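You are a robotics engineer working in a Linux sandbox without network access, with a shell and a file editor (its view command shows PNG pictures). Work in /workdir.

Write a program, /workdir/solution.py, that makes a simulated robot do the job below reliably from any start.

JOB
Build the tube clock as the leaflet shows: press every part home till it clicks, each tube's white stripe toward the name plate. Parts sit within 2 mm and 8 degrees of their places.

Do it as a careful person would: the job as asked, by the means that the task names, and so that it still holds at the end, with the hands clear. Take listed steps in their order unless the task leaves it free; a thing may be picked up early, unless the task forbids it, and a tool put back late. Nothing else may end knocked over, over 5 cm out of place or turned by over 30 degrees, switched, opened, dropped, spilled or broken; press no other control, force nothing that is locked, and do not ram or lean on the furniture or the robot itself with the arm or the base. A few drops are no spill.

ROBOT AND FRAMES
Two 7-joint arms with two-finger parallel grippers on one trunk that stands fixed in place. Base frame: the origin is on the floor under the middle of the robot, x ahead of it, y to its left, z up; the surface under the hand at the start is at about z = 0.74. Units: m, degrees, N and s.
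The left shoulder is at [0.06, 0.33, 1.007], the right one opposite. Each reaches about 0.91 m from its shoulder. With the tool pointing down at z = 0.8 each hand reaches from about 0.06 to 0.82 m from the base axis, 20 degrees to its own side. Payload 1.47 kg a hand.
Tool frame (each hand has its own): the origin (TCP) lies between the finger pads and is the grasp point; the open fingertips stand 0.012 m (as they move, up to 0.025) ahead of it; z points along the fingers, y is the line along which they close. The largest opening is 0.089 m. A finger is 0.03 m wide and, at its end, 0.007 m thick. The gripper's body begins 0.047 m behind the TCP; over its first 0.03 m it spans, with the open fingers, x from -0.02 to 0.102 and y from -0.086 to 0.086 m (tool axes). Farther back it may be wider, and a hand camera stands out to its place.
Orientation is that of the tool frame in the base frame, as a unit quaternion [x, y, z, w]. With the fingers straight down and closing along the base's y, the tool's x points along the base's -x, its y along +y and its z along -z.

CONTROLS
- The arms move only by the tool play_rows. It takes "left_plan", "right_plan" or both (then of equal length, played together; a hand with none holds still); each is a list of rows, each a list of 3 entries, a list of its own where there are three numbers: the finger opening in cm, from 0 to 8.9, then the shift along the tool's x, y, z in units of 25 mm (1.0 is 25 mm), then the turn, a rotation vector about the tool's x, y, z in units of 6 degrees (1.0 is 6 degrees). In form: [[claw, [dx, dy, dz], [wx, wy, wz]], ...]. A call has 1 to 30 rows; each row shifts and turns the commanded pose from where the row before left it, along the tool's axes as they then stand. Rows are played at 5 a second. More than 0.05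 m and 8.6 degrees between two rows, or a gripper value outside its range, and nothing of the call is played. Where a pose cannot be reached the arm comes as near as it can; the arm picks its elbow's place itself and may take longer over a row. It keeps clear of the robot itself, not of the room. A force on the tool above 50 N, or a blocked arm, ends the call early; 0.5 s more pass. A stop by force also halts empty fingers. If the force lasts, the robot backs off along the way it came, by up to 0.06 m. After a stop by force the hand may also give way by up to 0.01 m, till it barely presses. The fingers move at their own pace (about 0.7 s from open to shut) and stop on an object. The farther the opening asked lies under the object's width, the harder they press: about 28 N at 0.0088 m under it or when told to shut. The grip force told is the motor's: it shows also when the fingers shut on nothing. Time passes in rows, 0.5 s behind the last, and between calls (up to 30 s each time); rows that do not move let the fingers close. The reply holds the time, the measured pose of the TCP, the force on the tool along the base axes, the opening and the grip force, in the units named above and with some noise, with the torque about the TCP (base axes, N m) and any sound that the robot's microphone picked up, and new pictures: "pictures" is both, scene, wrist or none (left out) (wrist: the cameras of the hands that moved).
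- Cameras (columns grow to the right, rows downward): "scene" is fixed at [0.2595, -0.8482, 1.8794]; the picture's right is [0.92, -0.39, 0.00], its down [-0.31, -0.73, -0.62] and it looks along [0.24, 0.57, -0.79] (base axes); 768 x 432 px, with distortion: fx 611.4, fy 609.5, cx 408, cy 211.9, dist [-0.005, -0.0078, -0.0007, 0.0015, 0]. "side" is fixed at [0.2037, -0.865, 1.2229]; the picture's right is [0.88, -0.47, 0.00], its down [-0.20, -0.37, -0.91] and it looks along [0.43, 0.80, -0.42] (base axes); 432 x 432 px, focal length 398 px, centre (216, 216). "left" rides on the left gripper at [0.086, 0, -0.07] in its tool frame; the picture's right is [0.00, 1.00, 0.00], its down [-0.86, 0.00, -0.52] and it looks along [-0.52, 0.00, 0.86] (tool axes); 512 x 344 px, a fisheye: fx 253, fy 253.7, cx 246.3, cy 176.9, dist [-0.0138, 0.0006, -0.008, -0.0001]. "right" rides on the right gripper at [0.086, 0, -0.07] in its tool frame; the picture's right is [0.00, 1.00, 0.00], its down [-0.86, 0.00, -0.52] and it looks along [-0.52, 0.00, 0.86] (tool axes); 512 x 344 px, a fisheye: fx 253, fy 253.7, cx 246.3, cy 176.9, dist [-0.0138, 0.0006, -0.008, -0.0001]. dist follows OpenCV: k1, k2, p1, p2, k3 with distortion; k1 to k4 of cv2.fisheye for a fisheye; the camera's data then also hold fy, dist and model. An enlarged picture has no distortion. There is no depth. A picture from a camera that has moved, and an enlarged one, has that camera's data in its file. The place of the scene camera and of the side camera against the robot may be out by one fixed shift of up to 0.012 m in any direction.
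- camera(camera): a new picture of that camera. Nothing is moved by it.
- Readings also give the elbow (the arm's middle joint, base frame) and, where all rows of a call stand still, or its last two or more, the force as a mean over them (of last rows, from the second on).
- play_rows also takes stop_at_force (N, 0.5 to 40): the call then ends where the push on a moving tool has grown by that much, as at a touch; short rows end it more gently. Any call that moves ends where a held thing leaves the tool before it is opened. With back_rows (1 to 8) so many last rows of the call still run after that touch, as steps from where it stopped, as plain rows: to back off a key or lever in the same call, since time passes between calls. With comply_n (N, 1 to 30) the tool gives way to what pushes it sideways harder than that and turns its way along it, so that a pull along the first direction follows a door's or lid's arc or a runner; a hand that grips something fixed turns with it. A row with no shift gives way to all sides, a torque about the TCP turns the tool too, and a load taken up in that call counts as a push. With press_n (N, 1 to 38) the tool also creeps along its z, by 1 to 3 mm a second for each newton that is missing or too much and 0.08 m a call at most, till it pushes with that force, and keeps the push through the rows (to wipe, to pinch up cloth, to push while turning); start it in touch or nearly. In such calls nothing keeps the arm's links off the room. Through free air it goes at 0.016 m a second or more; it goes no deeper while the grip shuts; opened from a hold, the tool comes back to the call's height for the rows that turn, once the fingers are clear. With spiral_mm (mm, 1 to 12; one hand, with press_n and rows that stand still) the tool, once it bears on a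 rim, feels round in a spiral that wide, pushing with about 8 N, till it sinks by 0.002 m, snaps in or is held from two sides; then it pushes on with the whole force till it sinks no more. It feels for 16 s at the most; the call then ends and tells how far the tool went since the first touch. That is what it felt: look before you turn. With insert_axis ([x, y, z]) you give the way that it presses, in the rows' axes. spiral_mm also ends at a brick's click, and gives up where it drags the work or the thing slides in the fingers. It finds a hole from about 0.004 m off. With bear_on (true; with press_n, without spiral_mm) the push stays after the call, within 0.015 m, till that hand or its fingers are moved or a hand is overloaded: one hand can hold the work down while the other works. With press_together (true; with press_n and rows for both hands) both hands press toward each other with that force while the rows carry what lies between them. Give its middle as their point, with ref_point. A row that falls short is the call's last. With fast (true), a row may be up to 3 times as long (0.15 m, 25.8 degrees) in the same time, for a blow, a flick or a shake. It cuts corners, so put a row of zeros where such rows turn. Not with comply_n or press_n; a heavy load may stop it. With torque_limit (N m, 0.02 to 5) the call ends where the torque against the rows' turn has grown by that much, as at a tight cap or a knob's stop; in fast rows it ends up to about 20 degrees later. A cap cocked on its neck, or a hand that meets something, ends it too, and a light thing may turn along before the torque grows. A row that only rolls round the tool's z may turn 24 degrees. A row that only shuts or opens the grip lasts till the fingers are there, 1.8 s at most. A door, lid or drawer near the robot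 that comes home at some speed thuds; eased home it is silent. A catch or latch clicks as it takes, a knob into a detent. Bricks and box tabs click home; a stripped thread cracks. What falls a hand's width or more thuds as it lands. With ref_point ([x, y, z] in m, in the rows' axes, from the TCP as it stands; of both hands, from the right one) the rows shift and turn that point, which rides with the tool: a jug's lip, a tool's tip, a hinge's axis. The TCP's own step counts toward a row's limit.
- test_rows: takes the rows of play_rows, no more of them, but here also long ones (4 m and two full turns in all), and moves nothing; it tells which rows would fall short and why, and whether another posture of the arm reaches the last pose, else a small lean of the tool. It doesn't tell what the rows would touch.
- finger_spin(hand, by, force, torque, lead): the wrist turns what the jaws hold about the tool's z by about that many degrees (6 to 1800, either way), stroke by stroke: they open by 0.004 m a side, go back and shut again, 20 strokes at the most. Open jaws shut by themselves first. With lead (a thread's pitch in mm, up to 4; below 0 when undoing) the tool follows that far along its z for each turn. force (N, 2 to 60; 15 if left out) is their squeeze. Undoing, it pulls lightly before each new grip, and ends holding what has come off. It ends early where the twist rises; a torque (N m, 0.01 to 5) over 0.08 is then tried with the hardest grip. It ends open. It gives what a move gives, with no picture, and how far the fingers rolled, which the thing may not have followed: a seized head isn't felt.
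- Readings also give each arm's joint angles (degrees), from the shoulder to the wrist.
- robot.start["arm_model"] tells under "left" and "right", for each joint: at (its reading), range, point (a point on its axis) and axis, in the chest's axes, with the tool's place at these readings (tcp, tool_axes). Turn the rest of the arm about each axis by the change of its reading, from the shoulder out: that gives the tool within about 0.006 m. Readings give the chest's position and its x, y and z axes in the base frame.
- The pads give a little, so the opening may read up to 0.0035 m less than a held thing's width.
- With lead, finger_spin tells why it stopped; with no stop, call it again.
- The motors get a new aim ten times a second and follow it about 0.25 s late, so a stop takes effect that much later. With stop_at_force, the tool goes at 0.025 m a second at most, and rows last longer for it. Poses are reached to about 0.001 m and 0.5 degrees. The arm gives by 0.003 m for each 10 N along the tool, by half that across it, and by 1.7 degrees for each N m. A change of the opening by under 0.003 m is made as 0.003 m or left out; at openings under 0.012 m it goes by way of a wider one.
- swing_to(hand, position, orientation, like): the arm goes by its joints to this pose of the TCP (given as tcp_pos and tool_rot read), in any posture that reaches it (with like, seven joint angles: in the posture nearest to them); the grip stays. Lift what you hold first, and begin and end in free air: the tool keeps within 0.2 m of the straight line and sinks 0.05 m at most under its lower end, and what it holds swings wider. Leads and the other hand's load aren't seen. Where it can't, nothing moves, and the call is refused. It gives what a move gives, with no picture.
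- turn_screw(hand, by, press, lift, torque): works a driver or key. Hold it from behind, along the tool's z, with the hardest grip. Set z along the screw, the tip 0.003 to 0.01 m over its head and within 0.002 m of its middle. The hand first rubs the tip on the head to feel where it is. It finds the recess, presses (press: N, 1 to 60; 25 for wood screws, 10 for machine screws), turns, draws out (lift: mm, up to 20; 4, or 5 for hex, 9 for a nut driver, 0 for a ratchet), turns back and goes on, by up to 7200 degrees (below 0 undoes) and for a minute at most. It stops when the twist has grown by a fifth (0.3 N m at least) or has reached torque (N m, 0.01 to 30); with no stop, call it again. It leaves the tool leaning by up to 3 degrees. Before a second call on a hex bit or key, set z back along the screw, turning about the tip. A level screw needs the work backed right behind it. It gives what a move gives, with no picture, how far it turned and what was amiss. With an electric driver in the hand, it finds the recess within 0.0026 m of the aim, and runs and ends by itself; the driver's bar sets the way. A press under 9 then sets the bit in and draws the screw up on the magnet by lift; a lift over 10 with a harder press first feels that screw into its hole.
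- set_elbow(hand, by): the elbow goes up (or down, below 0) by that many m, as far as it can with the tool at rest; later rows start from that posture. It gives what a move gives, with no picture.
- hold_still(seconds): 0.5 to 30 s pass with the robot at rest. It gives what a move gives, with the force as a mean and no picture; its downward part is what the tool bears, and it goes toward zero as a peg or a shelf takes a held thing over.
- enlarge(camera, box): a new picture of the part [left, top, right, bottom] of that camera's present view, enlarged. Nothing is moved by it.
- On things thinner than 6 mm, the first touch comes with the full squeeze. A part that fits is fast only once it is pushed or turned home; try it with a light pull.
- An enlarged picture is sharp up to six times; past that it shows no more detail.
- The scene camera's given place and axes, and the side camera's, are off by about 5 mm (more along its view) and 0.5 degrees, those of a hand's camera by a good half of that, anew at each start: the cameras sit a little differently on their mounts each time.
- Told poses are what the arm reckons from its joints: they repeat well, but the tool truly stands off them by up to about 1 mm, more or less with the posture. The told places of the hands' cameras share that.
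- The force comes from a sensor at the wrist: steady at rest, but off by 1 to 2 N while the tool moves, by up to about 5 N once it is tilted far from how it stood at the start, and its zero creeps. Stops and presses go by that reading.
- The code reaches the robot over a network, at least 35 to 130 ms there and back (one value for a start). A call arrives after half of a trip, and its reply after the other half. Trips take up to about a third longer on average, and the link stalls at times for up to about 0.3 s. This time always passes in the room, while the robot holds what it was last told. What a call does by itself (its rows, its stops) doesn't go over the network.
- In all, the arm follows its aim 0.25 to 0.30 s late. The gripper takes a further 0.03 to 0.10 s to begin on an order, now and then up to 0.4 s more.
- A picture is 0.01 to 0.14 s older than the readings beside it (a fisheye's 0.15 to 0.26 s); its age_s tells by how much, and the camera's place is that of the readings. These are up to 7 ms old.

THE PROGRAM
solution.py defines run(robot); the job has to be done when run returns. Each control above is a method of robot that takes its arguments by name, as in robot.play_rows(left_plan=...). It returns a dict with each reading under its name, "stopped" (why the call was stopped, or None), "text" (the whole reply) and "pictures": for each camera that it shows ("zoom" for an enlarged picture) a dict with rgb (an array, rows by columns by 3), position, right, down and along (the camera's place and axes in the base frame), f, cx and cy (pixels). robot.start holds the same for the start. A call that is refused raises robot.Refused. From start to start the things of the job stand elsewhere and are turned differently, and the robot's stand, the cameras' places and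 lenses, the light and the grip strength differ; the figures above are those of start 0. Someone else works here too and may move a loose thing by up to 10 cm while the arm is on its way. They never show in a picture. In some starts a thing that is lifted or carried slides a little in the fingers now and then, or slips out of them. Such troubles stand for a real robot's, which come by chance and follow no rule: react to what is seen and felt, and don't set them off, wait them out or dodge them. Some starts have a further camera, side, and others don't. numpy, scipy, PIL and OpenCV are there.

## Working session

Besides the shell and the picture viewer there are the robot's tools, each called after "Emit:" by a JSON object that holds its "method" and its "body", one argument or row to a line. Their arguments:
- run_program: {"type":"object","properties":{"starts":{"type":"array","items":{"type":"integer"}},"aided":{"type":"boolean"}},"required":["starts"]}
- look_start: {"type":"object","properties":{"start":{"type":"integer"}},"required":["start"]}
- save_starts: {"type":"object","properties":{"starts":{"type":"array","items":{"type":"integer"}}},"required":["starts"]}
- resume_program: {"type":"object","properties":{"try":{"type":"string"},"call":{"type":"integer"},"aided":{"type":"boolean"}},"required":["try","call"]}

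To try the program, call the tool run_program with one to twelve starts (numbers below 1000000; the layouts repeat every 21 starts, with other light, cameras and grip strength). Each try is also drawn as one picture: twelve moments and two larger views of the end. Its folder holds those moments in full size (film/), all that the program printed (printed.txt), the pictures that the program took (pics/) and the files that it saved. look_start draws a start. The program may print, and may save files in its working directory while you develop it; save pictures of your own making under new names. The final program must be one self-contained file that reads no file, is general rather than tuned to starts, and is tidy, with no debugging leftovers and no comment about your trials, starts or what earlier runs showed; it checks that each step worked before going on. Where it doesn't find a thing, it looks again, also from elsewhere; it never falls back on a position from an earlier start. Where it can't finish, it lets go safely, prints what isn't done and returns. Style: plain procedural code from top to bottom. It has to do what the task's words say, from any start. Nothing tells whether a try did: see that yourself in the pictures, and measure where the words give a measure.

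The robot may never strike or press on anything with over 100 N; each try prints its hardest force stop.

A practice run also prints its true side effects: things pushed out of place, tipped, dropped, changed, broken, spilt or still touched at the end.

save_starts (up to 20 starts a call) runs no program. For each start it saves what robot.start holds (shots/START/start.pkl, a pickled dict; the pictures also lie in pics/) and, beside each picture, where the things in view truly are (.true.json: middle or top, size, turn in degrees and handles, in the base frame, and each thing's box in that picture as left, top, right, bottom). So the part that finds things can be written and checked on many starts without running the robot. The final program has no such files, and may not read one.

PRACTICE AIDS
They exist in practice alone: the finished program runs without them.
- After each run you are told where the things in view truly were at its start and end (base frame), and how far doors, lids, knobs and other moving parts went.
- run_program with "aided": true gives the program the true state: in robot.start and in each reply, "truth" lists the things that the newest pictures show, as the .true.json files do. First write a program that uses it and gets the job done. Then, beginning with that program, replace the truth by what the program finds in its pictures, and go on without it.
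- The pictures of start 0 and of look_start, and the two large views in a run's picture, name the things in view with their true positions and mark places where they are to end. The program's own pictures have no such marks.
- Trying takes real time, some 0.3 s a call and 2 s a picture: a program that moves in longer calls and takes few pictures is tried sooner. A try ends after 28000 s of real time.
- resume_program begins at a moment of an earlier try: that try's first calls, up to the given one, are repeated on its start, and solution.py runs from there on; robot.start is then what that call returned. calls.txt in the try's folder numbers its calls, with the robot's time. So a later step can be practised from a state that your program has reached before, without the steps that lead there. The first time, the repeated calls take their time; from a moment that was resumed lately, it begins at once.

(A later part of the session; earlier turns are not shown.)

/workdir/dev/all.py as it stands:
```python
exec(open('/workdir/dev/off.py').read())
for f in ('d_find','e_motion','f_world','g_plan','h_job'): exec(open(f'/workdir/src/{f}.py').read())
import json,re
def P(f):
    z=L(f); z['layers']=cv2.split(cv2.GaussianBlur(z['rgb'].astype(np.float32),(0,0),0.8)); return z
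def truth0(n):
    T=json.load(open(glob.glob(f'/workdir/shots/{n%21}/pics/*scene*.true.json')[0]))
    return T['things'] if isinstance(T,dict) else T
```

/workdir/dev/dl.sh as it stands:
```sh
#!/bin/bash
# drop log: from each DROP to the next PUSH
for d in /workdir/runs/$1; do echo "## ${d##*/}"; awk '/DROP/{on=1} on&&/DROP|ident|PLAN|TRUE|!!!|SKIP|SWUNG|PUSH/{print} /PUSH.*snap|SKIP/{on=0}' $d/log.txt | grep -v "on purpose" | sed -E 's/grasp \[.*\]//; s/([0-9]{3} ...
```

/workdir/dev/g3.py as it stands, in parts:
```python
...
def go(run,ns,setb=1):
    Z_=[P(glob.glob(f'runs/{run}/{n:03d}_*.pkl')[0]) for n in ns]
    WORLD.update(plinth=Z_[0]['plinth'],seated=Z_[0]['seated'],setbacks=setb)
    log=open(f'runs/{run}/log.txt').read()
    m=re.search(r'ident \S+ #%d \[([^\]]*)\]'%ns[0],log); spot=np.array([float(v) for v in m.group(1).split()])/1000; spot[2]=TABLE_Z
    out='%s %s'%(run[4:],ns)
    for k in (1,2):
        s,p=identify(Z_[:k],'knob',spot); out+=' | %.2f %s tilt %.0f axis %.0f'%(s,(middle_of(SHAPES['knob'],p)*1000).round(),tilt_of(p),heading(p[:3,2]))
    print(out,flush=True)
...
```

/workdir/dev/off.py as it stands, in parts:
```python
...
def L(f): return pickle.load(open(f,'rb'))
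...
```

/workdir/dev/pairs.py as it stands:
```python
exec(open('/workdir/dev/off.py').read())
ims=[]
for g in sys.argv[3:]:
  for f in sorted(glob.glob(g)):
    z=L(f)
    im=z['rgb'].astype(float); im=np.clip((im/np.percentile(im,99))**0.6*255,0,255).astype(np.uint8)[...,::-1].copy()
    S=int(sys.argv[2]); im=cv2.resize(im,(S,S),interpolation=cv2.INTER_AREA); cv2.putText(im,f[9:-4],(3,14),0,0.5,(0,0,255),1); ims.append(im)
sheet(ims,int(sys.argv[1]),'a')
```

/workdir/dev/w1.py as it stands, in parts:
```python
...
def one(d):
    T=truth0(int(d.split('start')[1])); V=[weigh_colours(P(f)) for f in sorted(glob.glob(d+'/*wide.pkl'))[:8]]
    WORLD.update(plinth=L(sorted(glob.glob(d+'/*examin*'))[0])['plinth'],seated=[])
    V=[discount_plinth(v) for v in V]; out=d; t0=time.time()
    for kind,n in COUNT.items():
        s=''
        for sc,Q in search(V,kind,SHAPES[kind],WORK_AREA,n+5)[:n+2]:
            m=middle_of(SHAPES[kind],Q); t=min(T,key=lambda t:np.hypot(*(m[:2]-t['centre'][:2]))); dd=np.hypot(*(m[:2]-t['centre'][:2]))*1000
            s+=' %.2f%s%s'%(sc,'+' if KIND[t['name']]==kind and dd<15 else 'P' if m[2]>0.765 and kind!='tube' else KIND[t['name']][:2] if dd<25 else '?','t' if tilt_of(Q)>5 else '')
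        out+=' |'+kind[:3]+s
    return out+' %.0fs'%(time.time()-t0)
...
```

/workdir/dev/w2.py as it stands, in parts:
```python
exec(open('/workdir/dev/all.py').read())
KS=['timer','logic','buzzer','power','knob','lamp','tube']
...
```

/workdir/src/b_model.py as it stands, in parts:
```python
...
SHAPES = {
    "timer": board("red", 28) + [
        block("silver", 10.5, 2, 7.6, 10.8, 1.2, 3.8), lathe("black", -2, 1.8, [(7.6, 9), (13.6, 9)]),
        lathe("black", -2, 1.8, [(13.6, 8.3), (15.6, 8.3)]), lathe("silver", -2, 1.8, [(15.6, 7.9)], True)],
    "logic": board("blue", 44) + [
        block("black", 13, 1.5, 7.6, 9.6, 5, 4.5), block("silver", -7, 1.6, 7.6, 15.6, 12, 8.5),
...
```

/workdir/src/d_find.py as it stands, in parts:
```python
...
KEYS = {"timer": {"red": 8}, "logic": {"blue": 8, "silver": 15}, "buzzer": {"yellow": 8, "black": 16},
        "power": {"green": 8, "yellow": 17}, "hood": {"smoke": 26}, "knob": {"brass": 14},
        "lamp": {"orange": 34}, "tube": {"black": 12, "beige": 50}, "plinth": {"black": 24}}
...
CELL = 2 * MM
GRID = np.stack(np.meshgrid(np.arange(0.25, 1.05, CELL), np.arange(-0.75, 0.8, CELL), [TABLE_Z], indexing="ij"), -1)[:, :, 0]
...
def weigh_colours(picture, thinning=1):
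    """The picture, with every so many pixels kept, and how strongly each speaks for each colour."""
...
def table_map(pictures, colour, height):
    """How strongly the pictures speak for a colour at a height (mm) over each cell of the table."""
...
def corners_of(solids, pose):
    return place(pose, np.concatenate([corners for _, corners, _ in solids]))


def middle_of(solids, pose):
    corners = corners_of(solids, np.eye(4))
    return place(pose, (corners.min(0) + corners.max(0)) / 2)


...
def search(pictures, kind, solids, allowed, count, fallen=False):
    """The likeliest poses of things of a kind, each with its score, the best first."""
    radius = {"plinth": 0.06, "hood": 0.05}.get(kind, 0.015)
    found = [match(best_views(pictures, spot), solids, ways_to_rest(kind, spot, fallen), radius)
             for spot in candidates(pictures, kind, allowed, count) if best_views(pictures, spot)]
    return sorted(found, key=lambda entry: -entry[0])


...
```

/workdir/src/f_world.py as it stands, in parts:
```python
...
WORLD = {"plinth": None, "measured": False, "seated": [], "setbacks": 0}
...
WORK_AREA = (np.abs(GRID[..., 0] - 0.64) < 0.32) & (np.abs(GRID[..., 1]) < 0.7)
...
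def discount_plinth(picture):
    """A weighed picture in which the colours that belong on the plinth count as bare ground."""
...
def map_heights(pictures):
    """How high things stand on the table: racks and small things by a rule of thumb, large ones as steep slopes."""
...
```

```bash
cd /workdir; dev/dl.sh '026_*' | sed -E "s/!!!!! \('there is no way[^)]*\)/NOWAY/g; s/!!!!! \('no [a-z]* is where[^)]*\)/NOTFOUND/g; s/i-[0-9.]* #[0-9]* \[[^]]*\] y[-0-9]* t[0-9]*;/-/g; s/!!!!! in survey \('the plinth could not be measured'\)/NOPLINTH/g; s/PUSH [^;]*;/push;/g; s/SKIP[^;]*/SKIP/; s/ y-?[0-9]+ t/ t/g; s/ \]/]/g" | cut -c1-620
```

```text
## 026_start12
DROP timer rack [0.66 0.2] (0.780,0.202 z0 t180 y-81);i1.11 #26 [781 202 755] t180;i1.08 #27 [779 203 755] t180;P left s25 w21 hand over [ 0.4 -0.12] t0;P over gap 17.5;TRUE (0.396,-0.119 z0 t0 y-111);i1.09 #32 [ 396 -118 740] t0;i1.16 #33 [ 395 -118 740] t0;P right s0 w18 seat;CLICK
DROP logic rack [ 0.66 -0.24] (0.575,-0.265 z-1 t100 y83);i0.38 #49 [ 585 -266 754] t110;i0.32 #50 [ 582 -265 753] t101;P right s26 w44 upright [ 0.62 -0.52] t25;!!!!! ('the logic has moved');i0.30 #60 [ 583 -262 754] t110;i0.33 #61 [ 582 -265 754] t102;P right s22 w44 upright [ 0.62 -0.52] t25;TRUE (0.616,-0.521 z0 t0 y-63);i1.11 #65 [ 616 -520 740] t0;i1.17 #66 [ 616 -520 740] t0;P right s0 w17 seat;CLICK
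DROP buzzer plinth [ 0.49 -0.02] (0.455,0.017 z-2 t103 y-122);i0.37 #85 [450 9.4 752] t105;i0.46 #86 [450 9.93 751] t105;NOWAY;i0.21 #95 [450 9.7 752] t105;i0.38 #96 [450 9.63 751] t105;NOWAY;i0.70 #105 [450 10.22 751] t105;i0.87 #106 [449 10.07 751] t105;NOWAY;i0.73 #115 [448 10.3 752] t105;i0.61 #116 [449 9.99 751] t105;NOWAY;SKIP
DROP power plinth [ 0.55 -0.07] (0.535,-0.045 z21 t155 y-20);------NOTFOUND;-----i0.03 #147 [ 650 -370 759] t105;-NOTFOUND;i0.61 #157 [536 -45.03 782] t180;------NOTFOUND;----i0.07 #176 [453 22.14 775] t110;--NOTFOUND;SKIP
DROP hood rack [ 0.67 -0.26] (0.709,-0.239 z0 t172 y144);i0.97 #190 [ 705 -242 740] t0;i1.09 #191 [ 709 -243 740] t0;NOWAY;i1.03 #200 [ 705 -245 740] t0;i1.05 #201 [ 714 -233 740] t0;NOWAY;i1.44 #210 [ 714 -238 740] t0;i1.37 #211 [ 713 -237 740] t0;NOWAY;i1.60 #220 [ 714 -236 740] t0;i0.85 #221 [ 717 -225 767] t86;P left s35 w26 hand over [ 0.51 -0.45] t0;!!!!! ('the fingers met something at the hood');SKIP
DROP knob plinth [ 0.56 -0.17] (0.560,-0.316 z0 t0 y-178) (0.534,-0.204 z-4 t90 y-68);i1.56 #234 [ 532 -203 740] t0;i1.35 #235 [ 526 -206 751] t90;NOWAY;i1.03 #244 [ 527 -207 751] t90;i1.11 #245 [ 526 -205 751] t90;NOWAY;i1.37 #254 [ 526 -206 751] t90;i1.27 #255 [ 526 -205 751] t90;NOWAY;i1.33 #264 [ 526 -206 751] t90;i1.29 #265 [ 527 -206 751] t90;NOWAY;SKIP
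DROP knob plinth [ 0.57 -0.04] (0.597,0.004 z-1 t90 y-46) (0.534,-0.204 z-4 t90 y-68);i0.98 #289 [ 527 -206 751] t90;i1.05 #290 [ 526 -205 751] t90;NOWAY;i1.39 #299 [ 526 -206 751] t90;i1.26 #300 [ 526 -205 751] t90;NOWAY;i1.29 #309 [ 526 -206 751] t90;i1.29 #310 [ 526 -206 751] t90;NOWAY;SKIP
DROP lamp rack [0.68 0.22] (0.640,0.221 z-4 t118 y-57);i0.23 #322 [648 231 745] t90;i0.79 #323 [657 226 763] t121;NOWAY;i0.54 #332 [659 215 745] t90;i0.81 #333 [657 226 762] t119;NOWAY;i0.97 #342 [663 219 745] t90;i0.85 #343 [656 227 763] t120;NOWAY;i0.81 #352 [659 230 745] t90;i0.80 #353 [657 227 760] t115;NOWAY;SKIP
DROP tube plinth [0.49 0.04] (0.406,-0.028 z-6 t92 y-60);i0.31 #366 [380 -44.58 750] t88;i0.35 #367 [381 -43.42 750] t88;P left s33 w18 upright [0.41 0.13] t0;TRUE;i1.14 #371 [409 135 740] t0;i1.02 #372 [408 135 740] t0;P left s0 w18 seat;CLICK;
## 026_start13
DROP timer rack [0.69 0.29] (0.718,0.405 z-3 t125 y56);i0.28 #26 [720 402 755] t180;i0.33 #27 [723 402 756] t125;NOWAY;-i0.25 #37 [823 647 755] t180;NOWAY;i0.06 #46 [721 404 754] t110;i0.31 #47 [723 402 756] t128;NOWAY;-i0.25 #57 [843 645 755] t180;NOWAY;SKIP
DROP logic plinth [0.43 0.17] (0.449,0.204 z0 t180 y-45);i1.14 #69 [449 202 755] t180;i1.02 #70 [449 202 755] t180;NOWAY;i0.96 #79 [448 203 755] t180;i0.93 #80 [448 204 755] t180;NOWAY;i1.34 #89 [449 204 755] t180;i0.99 #90 [449 204 755] t180;NOWAY;i0.76 #99 [448 204 755] t180;i1.01 #100 [448 204 755] t180;NOWAY;SKIP
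DROP buzzer plinth [0.48 0.01] (0.495,-0.041 z24 t180 y121);i0.55 #114 [495 -40. 780] t180;i0.59 #115 [495 -40.65 780] t180;P right s0 w21 hand over [0.6 0.07] t0;P over gap 15.5;TRUE (0.598,0.069 z0 t0 y61);i1.20 #120 [597 68.76 740] t0;i1.19 #121 [597 68.73 740] t0;P left s0 w16 seat;CLICK
DROP power rack [0.69 0.32] (0.740,0.347 z-2 t98 y55);i0.58 #159 [747 342 755] t110;i0.54 #160 [747 342 752] t98;P left s18 w36 upright [0.56 0.35] t25;TRUE (0.562,0.345 z0 t0 y-150);i1.28 #164 [562 345 740] t0;i1.30 #165 [561 345 740] t0;P left s0 w17 seat;CLICK
DROP hood plinth [0.36 0.14] (0.362,0.282 z0 t90 y-162);i1.11 #181 [365 269 760] t90;i1.13 #182 [365 269 760] t90;P right s0 w26 hand over [0.46 0.4] t0;P over gap 40.0;TRUE;i1.23 #187 [457 399 740] t0;i0.93 #188 [457 399 740] t0;P left s0 w40 seat;push;push;push;!!!!! ('the hood did not click in');TRUE (0.459,0.401 z0 t180 y0);i0.64 #206 [461 401 740] t0;i1.04 #207 [458 401 740] t0;P left s5 w40 hand over [0.61 0.08] t0;P over gap 40.0;TRUE (0.605,0.080 z0 t0 y-120);i1.56 #212 [603 77.45 740] t0;i1.41 #213 [605 81.04 740] t0;P left s5 w40 seat;CLICK
DROP knob rack [0.69 0.29] (0.751,-0.259 z0 t0 y-160) (0.687,0.306 z13 t0 y-12);i1.39 #229 [676 305 740] t0;i0.91 #230 [685 311 759] t57;P left s2 w22 upright [0.56 0.32] t25;TRUE (0.751,-0.259 z0 t0 y-160) (0.558,0.304 z0 t0 y-37);i1.66 #234 [558 304 740] t0;i1.62 #235 [558 304 740] t0;P left s0 w22 seat;CLICK
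DROP lamp rack [0.7 0.36] (0.679,0.343 z11 t90 y-20);--i0.00 #296 [699 427 748] t45;---NOTFOUND;-----NOTFOUND;-----NOTFOUND;-----NOTFOUND;SKIP
DROP tube plinth [0.37 0.09] (0.335,0.066 z-6 t92 y-17);i0.62 #350 [343 95.72 750] t88;i0.52 #351 [341 96.04 750] t88;P left s48 w18 upright [0.46 0.3] t0;TRUE;i1.10 #355 [461 303 740] t0;i1.02 #356 [462 303 740] t0;P left s0 w18 seat;CLICK;
## 026_start3
DROP timer rack [0.66 0.22] (0.582,0.256 z0 t0 y10);i1.08 #26 [582 255 740] t0;i0.97 #27 [582 255 740] t0;P left s0 w18 seat;CLICK
DROP logic plinth [ 0.41 -0.02] (0.403,-0.019 z24 t180 y-137);------NOTFOUND;------NOTFOUND;------NOTFOUND;------NOTFOUND;SKIP
DROP buzzer plinth [ 0.39 -0.] (0.392,-0.084 z-6 t127 y-101);i0.04 #102 [794 319 752] t105;-i0.42 #104 [400 -86.15 753] t110;i0.21 #105 [399 -84.21 754] t110;i0.00 #106 [ 668 -105 752] t105;-i0.52 #108 [573 299 753] t110;i0.04 #109 [573 300 753] t110;i0.16 #110 [456 271 755] t110;--NOTFOUND;i0.09 #121 [796 314 752] t105;-i0.24 #123 [399 -85.28 753] t110;i0.67 #124 [399 -84.36 754] t128;NOWAY;i0.50 #133 [394 -88.39 753] t110;i0.81 #134 [398 -84.09 754] t128;NOWAY;i0.02 #143 [794 309 752] t105;-i0.10 #145 [398 -88.85 753] t110;i0.21 #146 [398 -86.14 754] t110;i0.01 #147 [ 658 -118 753] t110;-i0.32 #149 [588 299 755
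DROP power plinth [0.53 0.11] (0.522,0.074 z24 t0 y-124);i0.23 #163 [525 72.35 769] t0;i0.02 #164 [522 73.55 764] t3;-----NOTFOUND;i0.58 #178 [523 76.09 769] t0;i0.43 #179 [521 74.52 764] t3;NOWAY;i0.71 #188 [520 77.69 769] t0;i0.25 #189 [521 73.58 763] t4;-----NOTFOUND;i0.61 #203 [518 73.72 769] t0;------NOTFOUND;SKIP
DROP hood rack [ 0.67 -0.19] (0.686,-0.189 z0 t11 y78);i0.58 #221 [ 680 -180 740] t0;i0.86 #222 [ 686 -190 752] t8;P right s13 w40 upright [0.46 0.3] t0;TRUE (0.456,0.300 z0 t0 y61);i1.66 #226 [456 300 740] t0;i1.57 #227 [455 300 740] t0;P left s0 w40 seat;push;push;push;!!!!! ('the hood did not click in');TRUE (0.454,0.301 z0 t0 y61);i1.51 #245 [453 300 740] t0;i1.50 #246 [453 300 740] t0;P right s15 w40 hand over [0.46 0.43] t0;P over gap 40.0;SWUNG hood;TRUE;i1.12 #251 [457 432 740] t0;i1.35 #252 [457 432 740] t0;P left s0 w40 seat;push;push;push;!!!!! ('the hood did not click in');TRUE;i1.46 #270 [459 432 740
DROP knob rack [0.66 0.23] (0.801,0.314 z0 t0 y-5) (0.659,0.229 z13 t0 y-5);NOPLINTH;NOPLINTH;NOPLINTH;NOPLINTH;i1.15 #384 [655 238 740] t0;i0.78 #385 [661 231 750] t10;P left s8 w22 upright [0.49 0.28] t0;TRUE (0.801,0.314 z0 t0 y-5) (0.492,0.283 z0 t0 y-66);i1.67 #389 [492 282 740] t0;i1.54 #390 [492 283 740] t0;P left s0 w22 seat;CLICK
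DROP knob plinth [0.5 0.1] (0.472,0.099 z23 t152 y-65) (0.547,0.135 z30 t0 y-19);NOPLINTH;i0.94 #470 [476 106 774] t90;i0.84 #471 [475 104 774] t90;NOWAY;NOPLINTH;NOPLINTH;
## 026_start7
DROP logic plinth [0.46 0.04] (0.423,0.065 z0 t180 y111);i1.11 #69 [423 64.97 755] t180;i0.84 #70 [423 64.97 755] t180;P right s5 w21 hand over [0.41 0.12] t0;P over gap 17.3;TRUE (0.414,0.112 z0 t0 y0);i1.25 #75 [414 112 740] t0;i1.17 #76 [414 112 740] t0;P right s0 w17 seat;CLICK
DROP power plinth [ 0.42 -0.06] (0.385,-0.068 z19 t142 y106);------NOTFOUND;i0.14 #148 [373 -54.19 789] t105;i0.33 #149 [380 -71.02 785] t144;NOWAY;i0.04 #158 [380 -68.22 788] t180;i0.44 #159 [379 -72.05 785] t142;NOWAY;i0.08 #168 [378 -71.34 788] t180;i0.13 #169 [379 -72.12 786] t146;-----NOTFOUND;SKIP
DROP hood plinth [ 0.42 -0.06] (0.478,-0.143 z0 t90 y31);i1.47 #186 [ 465 -135 760] t90;i1.28 #187 [ 471 -132 760] t90;P right s5 w26 hand over [0.5 0.45] t0;P over gap 40.0;TRUE;i1.18 #192 [501 446 740] t0;i0.91 #193 [500 433 773] t113;P left s26 w26 hand over [ 0.58 -0.56] t0;!!!!! ('the hood has moved');i0.69 #203 [500 446 740] t0;i1.15 #204 [500 445 740] t0;P left s5 w40 seat;push;push;push;!!!!! ('the hood did not click in');TRUE (0.501,0.446 z0 t180 y0);i1.26 #222 [500 447 740] t0;i1.36 #223 [500 446 740] t0;P left s5 w40 hand over [ 0.58 -0.56] t0;P over gap 40.0;TRUE (0.584,-0.558 z0 t0 y0);i1.17 #228 [ 5
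DROP knob plinth [ 0.49 -0.02] (0.482,-0.042 z31 t0 y164) (0.764,0.042 z0 t0 y91);i1.27 #245 [480 -42.86 770] t0;i1.29 #246 [481 -41.93 770] t0;P right s0 w22 upright [ 0.51 -0.15] t0;TRUE (0.506,-0.146 z0 t0 y159) (0.764,0.042 z0 t0 y91);i1.66 #250 [ 505 -146 740] t0;i1.61 #251 [ 506 -145 740] t0;P right s5 w22 seat;CLICK
DROP knob plinth [ 0.38 -0.03] (0.348,-0.019 z30 t0 y39) (0.474,-0.164 z0 t180 y-173);i1.49 #278 [ 474 -163 755] t180;i1.46 #279 [ 472 -162 755] t180;P right s0 w22 hand over [0.4 0.11] t0;P over gap 22.1;TRUE (0.348,-0.019 z30 t0 y39) (0.405,0.111 z0 t0 y-5);i1.64 #284 [404 111 740] t0;i1.59 #285 [404 112 740] t0;P left s0 w22 seat;CLICK
DROP lamp plinth [0.52 0.03] (0.462,0.116 z-1 t91 y31);i1.36 #301 [450 133 745] t90;i1.20 #302 [450 133 745] t90;P right s40 w11 seat;CLICK
DROP tube plinth [ 0.48 -0.01] (0.486,-0.158 z-6 t92 y60);i0.59 #326 [ 460 -140 750] t88;i0.57 #327 [ 458 -141 750] t88;P right s33 w18 upright [ 0.5 -0.15] t0;TRUE;i1.23 #331 [ 502 -150 740] t0;i1.07 #332 [ 501 -150 740] t0;i0.85 #333 [ 503 -151 740] t0;P left s0 w18 seat;CLICK;
```

```bash
cd /workdir; cat > dev/lg.sh <<'E'
#!/bin/bash
# lg.sh run from_time to_time : compact log
awk -v a=$2 -v b=$3 '$1>=a&&$1<=b' /workdir/runs/$1/log.txt | grep -v "search\| fit \| hold " | sed -E 's/ +/ /g; s/\[ /[/g; s/([0-9]{3})\.[0-9]*( |\])/\1\2/g' | cut -c1-${4:-150}
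E
chmod +x dev/lg.sh; dev/lg.sh 026_start7 0 470 | head -40; echo ...; grep -n "===== buzzer" runs/026_start7/log.txt | head -3; awk '/===== buzzer/{on=1} on{print} /===== power/{exit}' runs/026_start7/log.txt | grep -v "search\| fit \| hold " | sed -E 's/ +/ /g; s/\[ /[/g; s/([0-9]{3})\.[0-9]*( |\])/\1\2/g' | cut -c1-130 | head -50
```

```text
 56.6 match 1.28 #11 [458 -15.67 740 ] yaw 15 tilt 0
 56.6 match 0.79 #11 [462 -14.83 740 ] yaw 15 tilt 0
 56.6 match 0.86 #11 [459 -13.17 740 ] yaw 15 tilt 0
 80.1 match 0.52 #14 [460 -10.96 740 ] yaw 16 tilt 0
 80.1 match 1.09 #14 [459 -15.13 740 ] yaw 16 tilt 0
 80.1 match 1.12 #14 [461 -15.96 740 ] yaw 16 tilt 0
 80.1 ===== timer -0.01
 104 ident 1.02 #15 [782 264 740 ] yaw -90 tilt 0
 104 PLAN timer left slant 35 w28 upright [0.65 0.41] tilt 0 grasp [-0. -9.55 30.9 ] 0.9s
 115 match 1.39 #16 [782 264 740 ] yaw -92 tilt 0
 125 picked gap 28.1 [0.02 0. -0.1 ]
 143 stop stopped in row 7 (left hand): the force on the tool changed by as much as w None z 0.7707 gap 0.0281 [1.0, 0.5, 1.1]
 145 TRUE after set_down (0.654,0.409 z0 t0 y-120)
 153 ident 1.13 #19 [653 410 740 ] yaw -120 tilt 0
 153 PLAN timer left slant 0 w18 seat grasp [-2. 1.8 34. ] 0.2s
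 162 match 1.41 #20 [653 410 740 ] yaw -120 tilt 0
 171 picked gap 17.7 [0.02 0. 0.2 ]
 174 !!!!! Setback('the timer slipped')
 176 !!!!! in clear_hands Setback('the left arm was held up: it fell short')
 211 ===== timer -0.01
 248 ident 0.20 #30 [852 496 755 ] yaw -176 tilt 180
 248 !!!!! Setback('there is no way to take the timer')
 288 ===== timer -0.01
 327 ident 0.14 #39 [851 501 755 ] yaw -94 tilt 180
 327 !!!!! Setback('there is no way to take the timer')
 368 ===== timer -0.01
 405 ident 0.23 #48 [858 498 755 ] yaw -21 tilt 180
 405 !!!!! Setback('there is no way to take the timer')
 445 ===== timer -0.01
...
121: 757.9 ===== buzzer 0.066
133: 812.8 ===== buzzer 0.066
145: 896.6 ===== buzzer 0.066
 757 ===== buzzer 0.066
 766 ident 0.43 #81 [760 46. 757] yaw 28 tilt 180
 766 PLAN buzzer right slant 30 w21 hand over [0.57 0.25] tilt 0 grasp [-1.55 -0. -23.69] 0.9s
 777 match 0.27 #82 [762 44. 757] yaw 20 tilt 180
 777 !!!!! Setback('the buzzer has moved')
 812 ===== buzzer 0.066
 850 ident 0.54 #91 [790 126 757 ] yaw 11 tilt 180
 850 PLAN buzzer left slant 30 w21 hand over [0.45 0.13] tilt 0 grasp [-1.55 0. -23.69] 0.5s
 861 match -0.07 #92 [794 127 757 ] yaw 16 tilt 180
 861 !!!!! Setback('the buzzer has moved')
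 896 ===== buzzer 0.066
 931 ident 0.54 #101 [789 125 757 ] yaw 91 tilt 180
 931 !!!!! Setback('there is no way to take the buzzer')
 970 ===== buzzer 0.066
1008 ident 0.55 #110 [762 46. 757] yaw -13 tilt 180
1008 PLAN buzzer left slant 25 w21 hand over [0.45 0.13] tilt 0 grasp [0.78 -0. -23.73] 0.6s
1018 match 0.30 #111 [762 46. 757] yaw -5 tilt 180
1025 !!!!! Setback('the fingers did not get the buzzer')
1063 ===== buzzer 0.066
1097 ident 0.56 #120 [764 40.47 757 ] yaw 6 tilt 180
1097 PLAN buzzer left slant 25 w21 hand over [0.45 0.13] tilt 0 grasp [0.78 -0. -23.73] 0.6s
1106 match 0.33 #121 [764 42.07 757 ] yaw -1 tilt 180
1115 !!!!! Setback('the buzzer slipped')
1115 SKIP ('buzzer', np.float64(0.066))
1118 ===== power 0.03
```

```bash
cd /workdir; for f in runs/02[0-6]_*/log.txt runs/01[5-9]_*/log.txt; do awk -v f=${f:5:11} '/PLAN [a-z]* (left|right)/{pl=$1; w=$7" "$8; pk=0} /picked/{pk=$1} /slipped/{printf "%s %s %s %s | ", f, $4, w, (pk? sprintf("+%.1f",$1-pk):"lift")}' $f 2>/dev/null; done; echo; grep -c picked runs/02[0-6]_*/log.txt | awk -F: '{s+=$2} END{print s}'; grep -n "fell short" -B3 runs/026_start7/log.txt | cut -c1-150 | head; awk '$2>168 && $2<180' runs/026_start7/calls.txt | head; head -3 runs/026_start7/calls.txt; ls runs/026_start7/pics | head -5
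```

```text
020_start1/ knob w22 press +2.8 | 020_start7/ knob w22 press lift | 023_start1/ logic w17 press +17.5 | 023_start7/ logic w17 press +3.1 | 023_start9/ knob w22 press lift | 024_start13 knob w22 seat lift | 025_start12 logic w17 seat lift | 025_start12 knob w22 seat lift | 025_start9/ timer w21 hand +26.2 | 025_start9/ power w21 hand +42.1 | 025_start9/ knob w22 seat +1.5 | 026_start13 knob w22 seat +1.6 | 026_start7/ timer w18 seat +3.0 | 026_start7/ buzzer w21 hand lift | 
557
32- 162.9   fit 0.97 #20 [-0.19  0.15  0.   -0.    0.   -0.29] 
33- 171.9   picked gap 17.7 [0.02 0.   0.2 ]
34- 174.9 !!!!! Setback('the timer slipped')
35: 176.1 !!!!! in clear_hands Setback('the left arm was held up: it fell short')
102 169.0 s play_rows
103 170.1 s hold_still
104 170.2 s enlarge
105 171.9 s play_rows
106 173.3 s play_rows
107 174.9 s swing_to
108 176.1 s play_rows
109 177.8 s play_rows
1 1.1 s play_rows
2 4.6 s swing_to
3 7.3 s swing_to
000_left.json
000_left.png
000_right.json
000_right.png
000_scene.json
```

```bash
cd /workdir; grep -h "DROP logic" -A9 runs/026_start3/log.txt | grep "DROP\|search logic" | cut -c1-220; grep -h "DROP power" -A9 runs/026_start{3,7,12}/log.txt | grep "DROP\|search power" | cut -c1-220; grep -h "DROP lamp" -A9 runs/026_start13/log.txt | grep "DROP\|search lamp" | cut -c1-220; python3 dev/pairs.py 6 266 'runs/026_start3/16[34]_ex*' 'runs/026_start3/17[89]_ex*' 'runs/026_start12/15[78]_ex*' 'runs/026_start7/14[89]_ex*' 'runs/026_start7/030_ex*' 'runs/026_start13/02[67]_ex*' 'runs/026_start13/069_ex*' 'runs/026_start12/08[56]_ex*' 'runs/026_start12/23[45]_ex*' 'runs/026_start12/32[23]_ex*'
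```

```text
 311.4 DROP logic plinth [ 0.41 -0.02] (0.403,-0.019 z24 t180 y-137)
 347.2  search logic -0.36(0.580,0.316) -0.76(0.670,0.149) -0.78(0.652,0.026 t105) -0.82(0.481,0.330) -0.92(0.799,0.311) -0.95(0.659,-0.115)
1392.4 DROP power plinth [0.53 0.11] (0.522,0.074 z24 t0 y-124)
1425.4  search power 0.16(0.523,0.075) -0.43(0.802,0.321) -0.58(0.659,-0.111) -0.62(0.395,-0.076) -0.64(0.657,-0.327) -0.73(0.687,0.371)
1156.6 DROP power plinth [ 0.42 -0.06] (0.385,-0.068 z19 t142 y106)
1195.3  search power 0.05(0.383,-0.070 t180) -0.43(0.798,0.129) -0.51(0.759,0.042) -0.66(0.611,0.336) -0.72(0.662,-0.428) -0.81(0.690,0.113)
1146.2 DROP power plinth [ 0.55 -0.07] (0.535,-0.045 z21 t155 y-20)
1181.8  search power 0.15(0.535,-0.047 t180) -0.50(0.730,0.121) -0.51(0.557,-0.318) -0.61(0.676,-0.235 t105) -0.62(0.464,0.019 t110) -0.76(0.661,-0.377)
2595.4 DROP lamp rack [0.7  0.36] (0.679,0.343 z11 t90 y-20)
2629.6  search lamp -0.28(0.464,-0.266) -0.92(0.517,-0.123 t90) -0.94(0.595,0.189 t90) -1.00(0.706,0.422 t90) -1.03(0.689,0.160 t90) -1.10(0.765,-0.052 t90)
```

View /workdir/v/a.png

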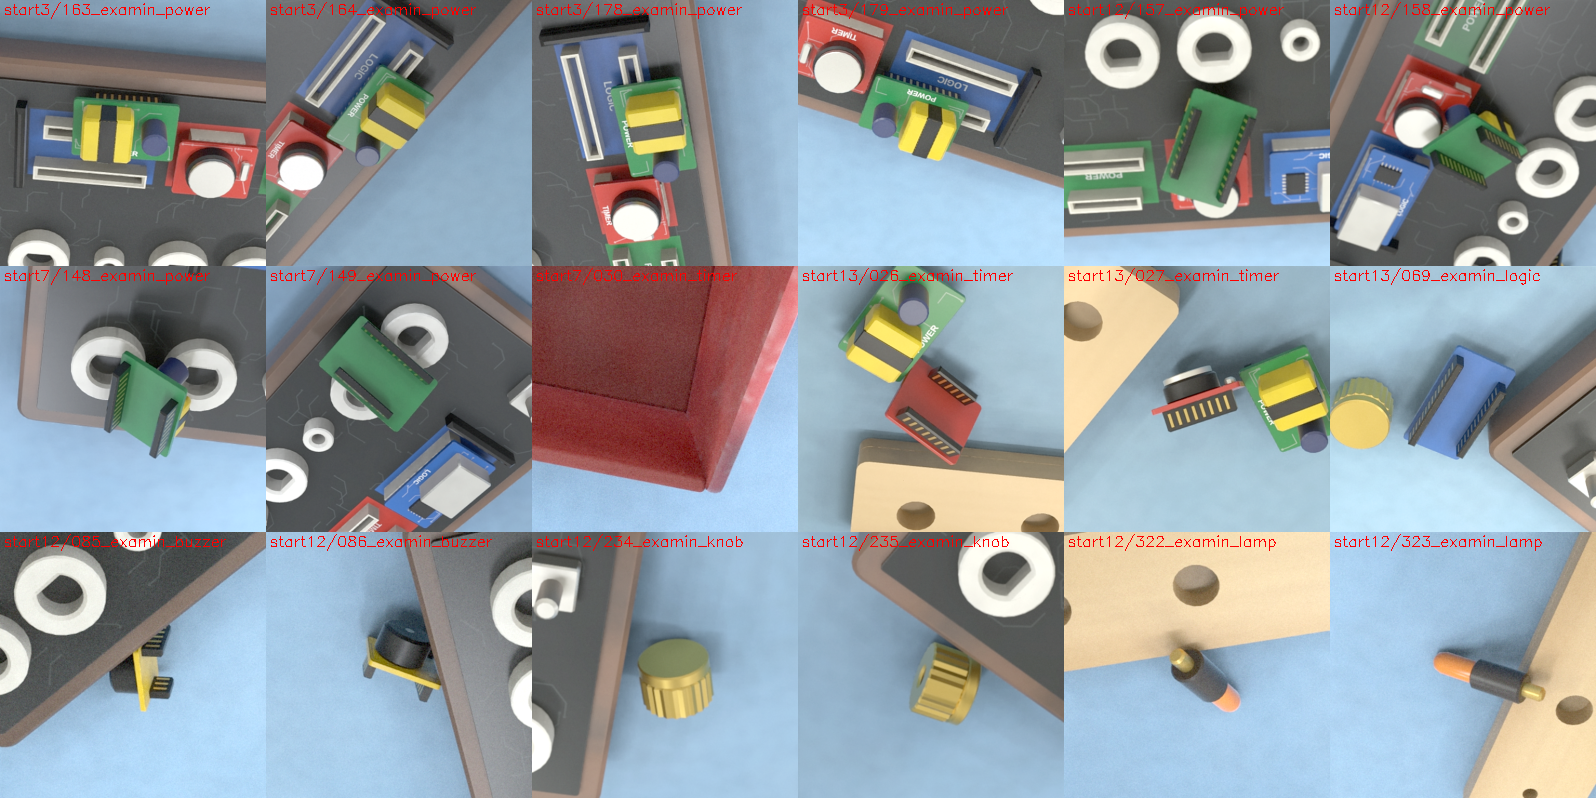

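```bash
cd /workdir; cat > dev/ds.py <<'E'
exec(open('/workdir/dev/all.py').read())
def drops(runs):
    out=[]
    for d in runs:
        lines=open(d+'/log.txt').read().split('\n'); n=0; skipped=False
        for i,l in enumerate(lines):
            m=re.search(r'#(\d+)',l); n=int(m[1]) if m else n
            skipped|='SKIP' in l
            if 'DROP' not in l: continue
            kind,mode=l.split()[2:4]; at=np.array([float(v) for v in re.search(r'\[([^\]]*)\]',l)[1].split()])
            T=[np.array([float(v) for v in t]) for t in re.findall(r'\(([-\d.]+),([-\d.]+) z([-\d]+) t([-\d]+) y([-\d]+)\)',l)]
            if not T: continue
            t=min(T,key=lambda t:np.hypot(*(t[:2]-at)))
            if t[2]>100: continue
            W=[f for f in sorted(glob.glob(d+'/*wide.pkl')) if int(f.split('/')[-1][:3])>n][:8]
            k=int(W[-1].split('/')[-1][:3]); E=[f for f in sorted(glob.glob(d+'/*examin*')) if int(f.split('/')[-1][:3])>k]
            if E: out.append(dict(run=d,kind=kind,mode=mode,t=t,wide=W,first=E[0],exam=E,skipped=skipped,at=at))
    return out
def setup(c):
    z=L(c['first']); WORLD.update(plinth=z['plinth'],seated=z['seated'],setbacks=1)
    V=[weigh_colours(P(f)) for f in c['wide']]; map_heights(V); return [discount_plinth(v) for v in V]
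CASES=drops(sorted(glob.glob('runs/02[56]_*')))
def name(c): return '%s %s %s t%d z%d'%(c['run'][7:].replace('_start','/'),c['kind'],c['mode'][:2],c['t'][3],c['t'][2])
E
cat > dev/w3.py <<'E'
exec(open('/workdir/dev/ds.py').read())
def one(c):
    V=setup(c); kind=c['kind']; n={'knob':2,'lamp':2,'tube':6}.get(kind,1)
    F=search(V,kind,SHAPES[kind],WORK_AREA&(WORLD['fixed']<0.02),n+5,True)
    hit=[(i,s) for i,(s,p) in enumerate(F) if np.hypot(*(middle_of(SHAPES[kind],p)[:2]-c['t'][:2]))<{'tube':0.05,'lamp':0.04,'hood':0.04}.get(kind,0.022)]
    return name(c),(hit[0][0]-n+1 if hit else 99),(hit[0][1] if hit else 0)
from multiprocessing import Pool
R=Pool(2).map(one,CASES)
print(len(R),'first:',sum(r[1]<=0 for r in R)); print('; '.join('%s rank+%d %.2f'%r for r in R if r[1]>0))
E
time python3 dev/w3.py
```

```text
57 first: 48
5/13 buzzer ta t0 z0 rank+2 -0.27; 5/3 buzzer ta t103 z-2 rank+1 -0.13; 5/9 buzzer ta t0 z0 rank+1 -0.23; 5/9 knob ta t90 z-4 rank+1 0.56; 5/9 tube lo t92 z-6 rank+1 0.26; 6/13 lamp ra t90 z11 rank+99 0.00; 6/3 logic pl t180 z24 rank+99 0.00; 6/3 buzzer pl t127 z-6 rank+1 -0.22; 6/7 knob pl t0 z30 rank+99 0.00
real	2m18.975s
user	4m14.376s
sys	0m4.595s
```

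```bash
cd /workdir; cat > dev/w4.py <<'E'
exec(open('/workdir/dev/ds.py').read())
def cand(pictures, kind, allowed, count, var):
    sizes = np.ptp(corners_of(SHAPES[kind], np.eye(4)), axis=0)
    upright, fallen = (np.mean([table_map(pictures, colour, min(height, most)) for colour, height in KEYS[kind].items()], 0) for most in (100, 8))
    maps=[upright,fallen]
    k0=list(KEYS[kind])[0]
    if var&1: maps=[upright,table_map(pictures,k0,8)]
    if var&4: maps.append(table_map(pictures,k0,19))
    bare = 0.6 * table_map(pictures, "ground" if var&2 else "table", 8)
    blur = 0.25 * sizes[:2].min() / CELL
    strength = np.max([cv2.GaussianBlur(colours - bare, (0, 0), blur) + cv2.GaussianBlur(1.7 * bare - colours, (0, 0), 5 * blur) for colours in maps], 0)
    strength[~allowed] = -np.inf
    spots = []
    for _ in range(count):
        spots.append(pictures[0]["surface"][np.unravel_index(strength.argmax(), strength.shape)])
        strength[np.linalg.norm((GRID - spots[-1])[..., :2], axis=-1) < max(0.5 * sizes.max(), 0.025)] = -np.inf
    return spots
def one(c):
    V=setup(c); kind=c['kind']; n={'knob':2,'lamp':2,'tube':6}.get(kind,1); r=[]
    for var in (0,1,3,5,7):
        S=cand(V,kind,WORK_AREA&(WORLD['fixed']<0.02),30,var)
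        hit=[i for i,p in enumerate(S) if np.hypot(*(p[:2]-c['t'][:2]))<{'tube':0.05,'lamp':0.04,'hood':0.06}.get(kind,0.022)]
        r.append(hit[0]-n+1 if hit else 99)
    return name(c),r
from multiprocessing import Pool
R=Pool(2).map(one,CASES)
print('\n'.join('%s %s'%r for r in R if max(r[1])>2))
E
time python3 dev/w4.py
```

```text
5/13 buzzer ta t0 z0 [1, 3, 3, 3, 3]
5/3 logic ta t180 z0 [5, 0, 0, 0, 0]
5/3 buzzer ta t103 z-2 [2, 3, 3, 3, 3]
5/9 buzzer ta t0 z0 [3, 3, 3, 3, 3]
6/12 buzzer pl t103 z-2 [3, 3, 3, 3, 3]
6/12 power pl t155 z21 [3, 0, 0, 0, 0]
6/13 buzzer pl t180 z24 [5, 2, 0, 2, 0]
6/13 hood pl t90 z0 [3, 3, 3, 3, 3]
6/13 lamp ra t90 z11 [7, 7, -1, 0, -1]
6/3 logic pl t180 z24 [11, 0, 0, 0, 0]
6/3 buzzer pl t127 z-6 [3, 2, 2, 2, 2]
6/3 power pl t0 z24 [3, 3, 1, 3, 1]
6/7 power pl t142 z19 [3, 1, 0, 0, 0]
6/7 knob pl t0 z30 [24, 24, 25, 25, 25]
real	2m59.587s
user	5m21.494s
sys	0m4.945s
```

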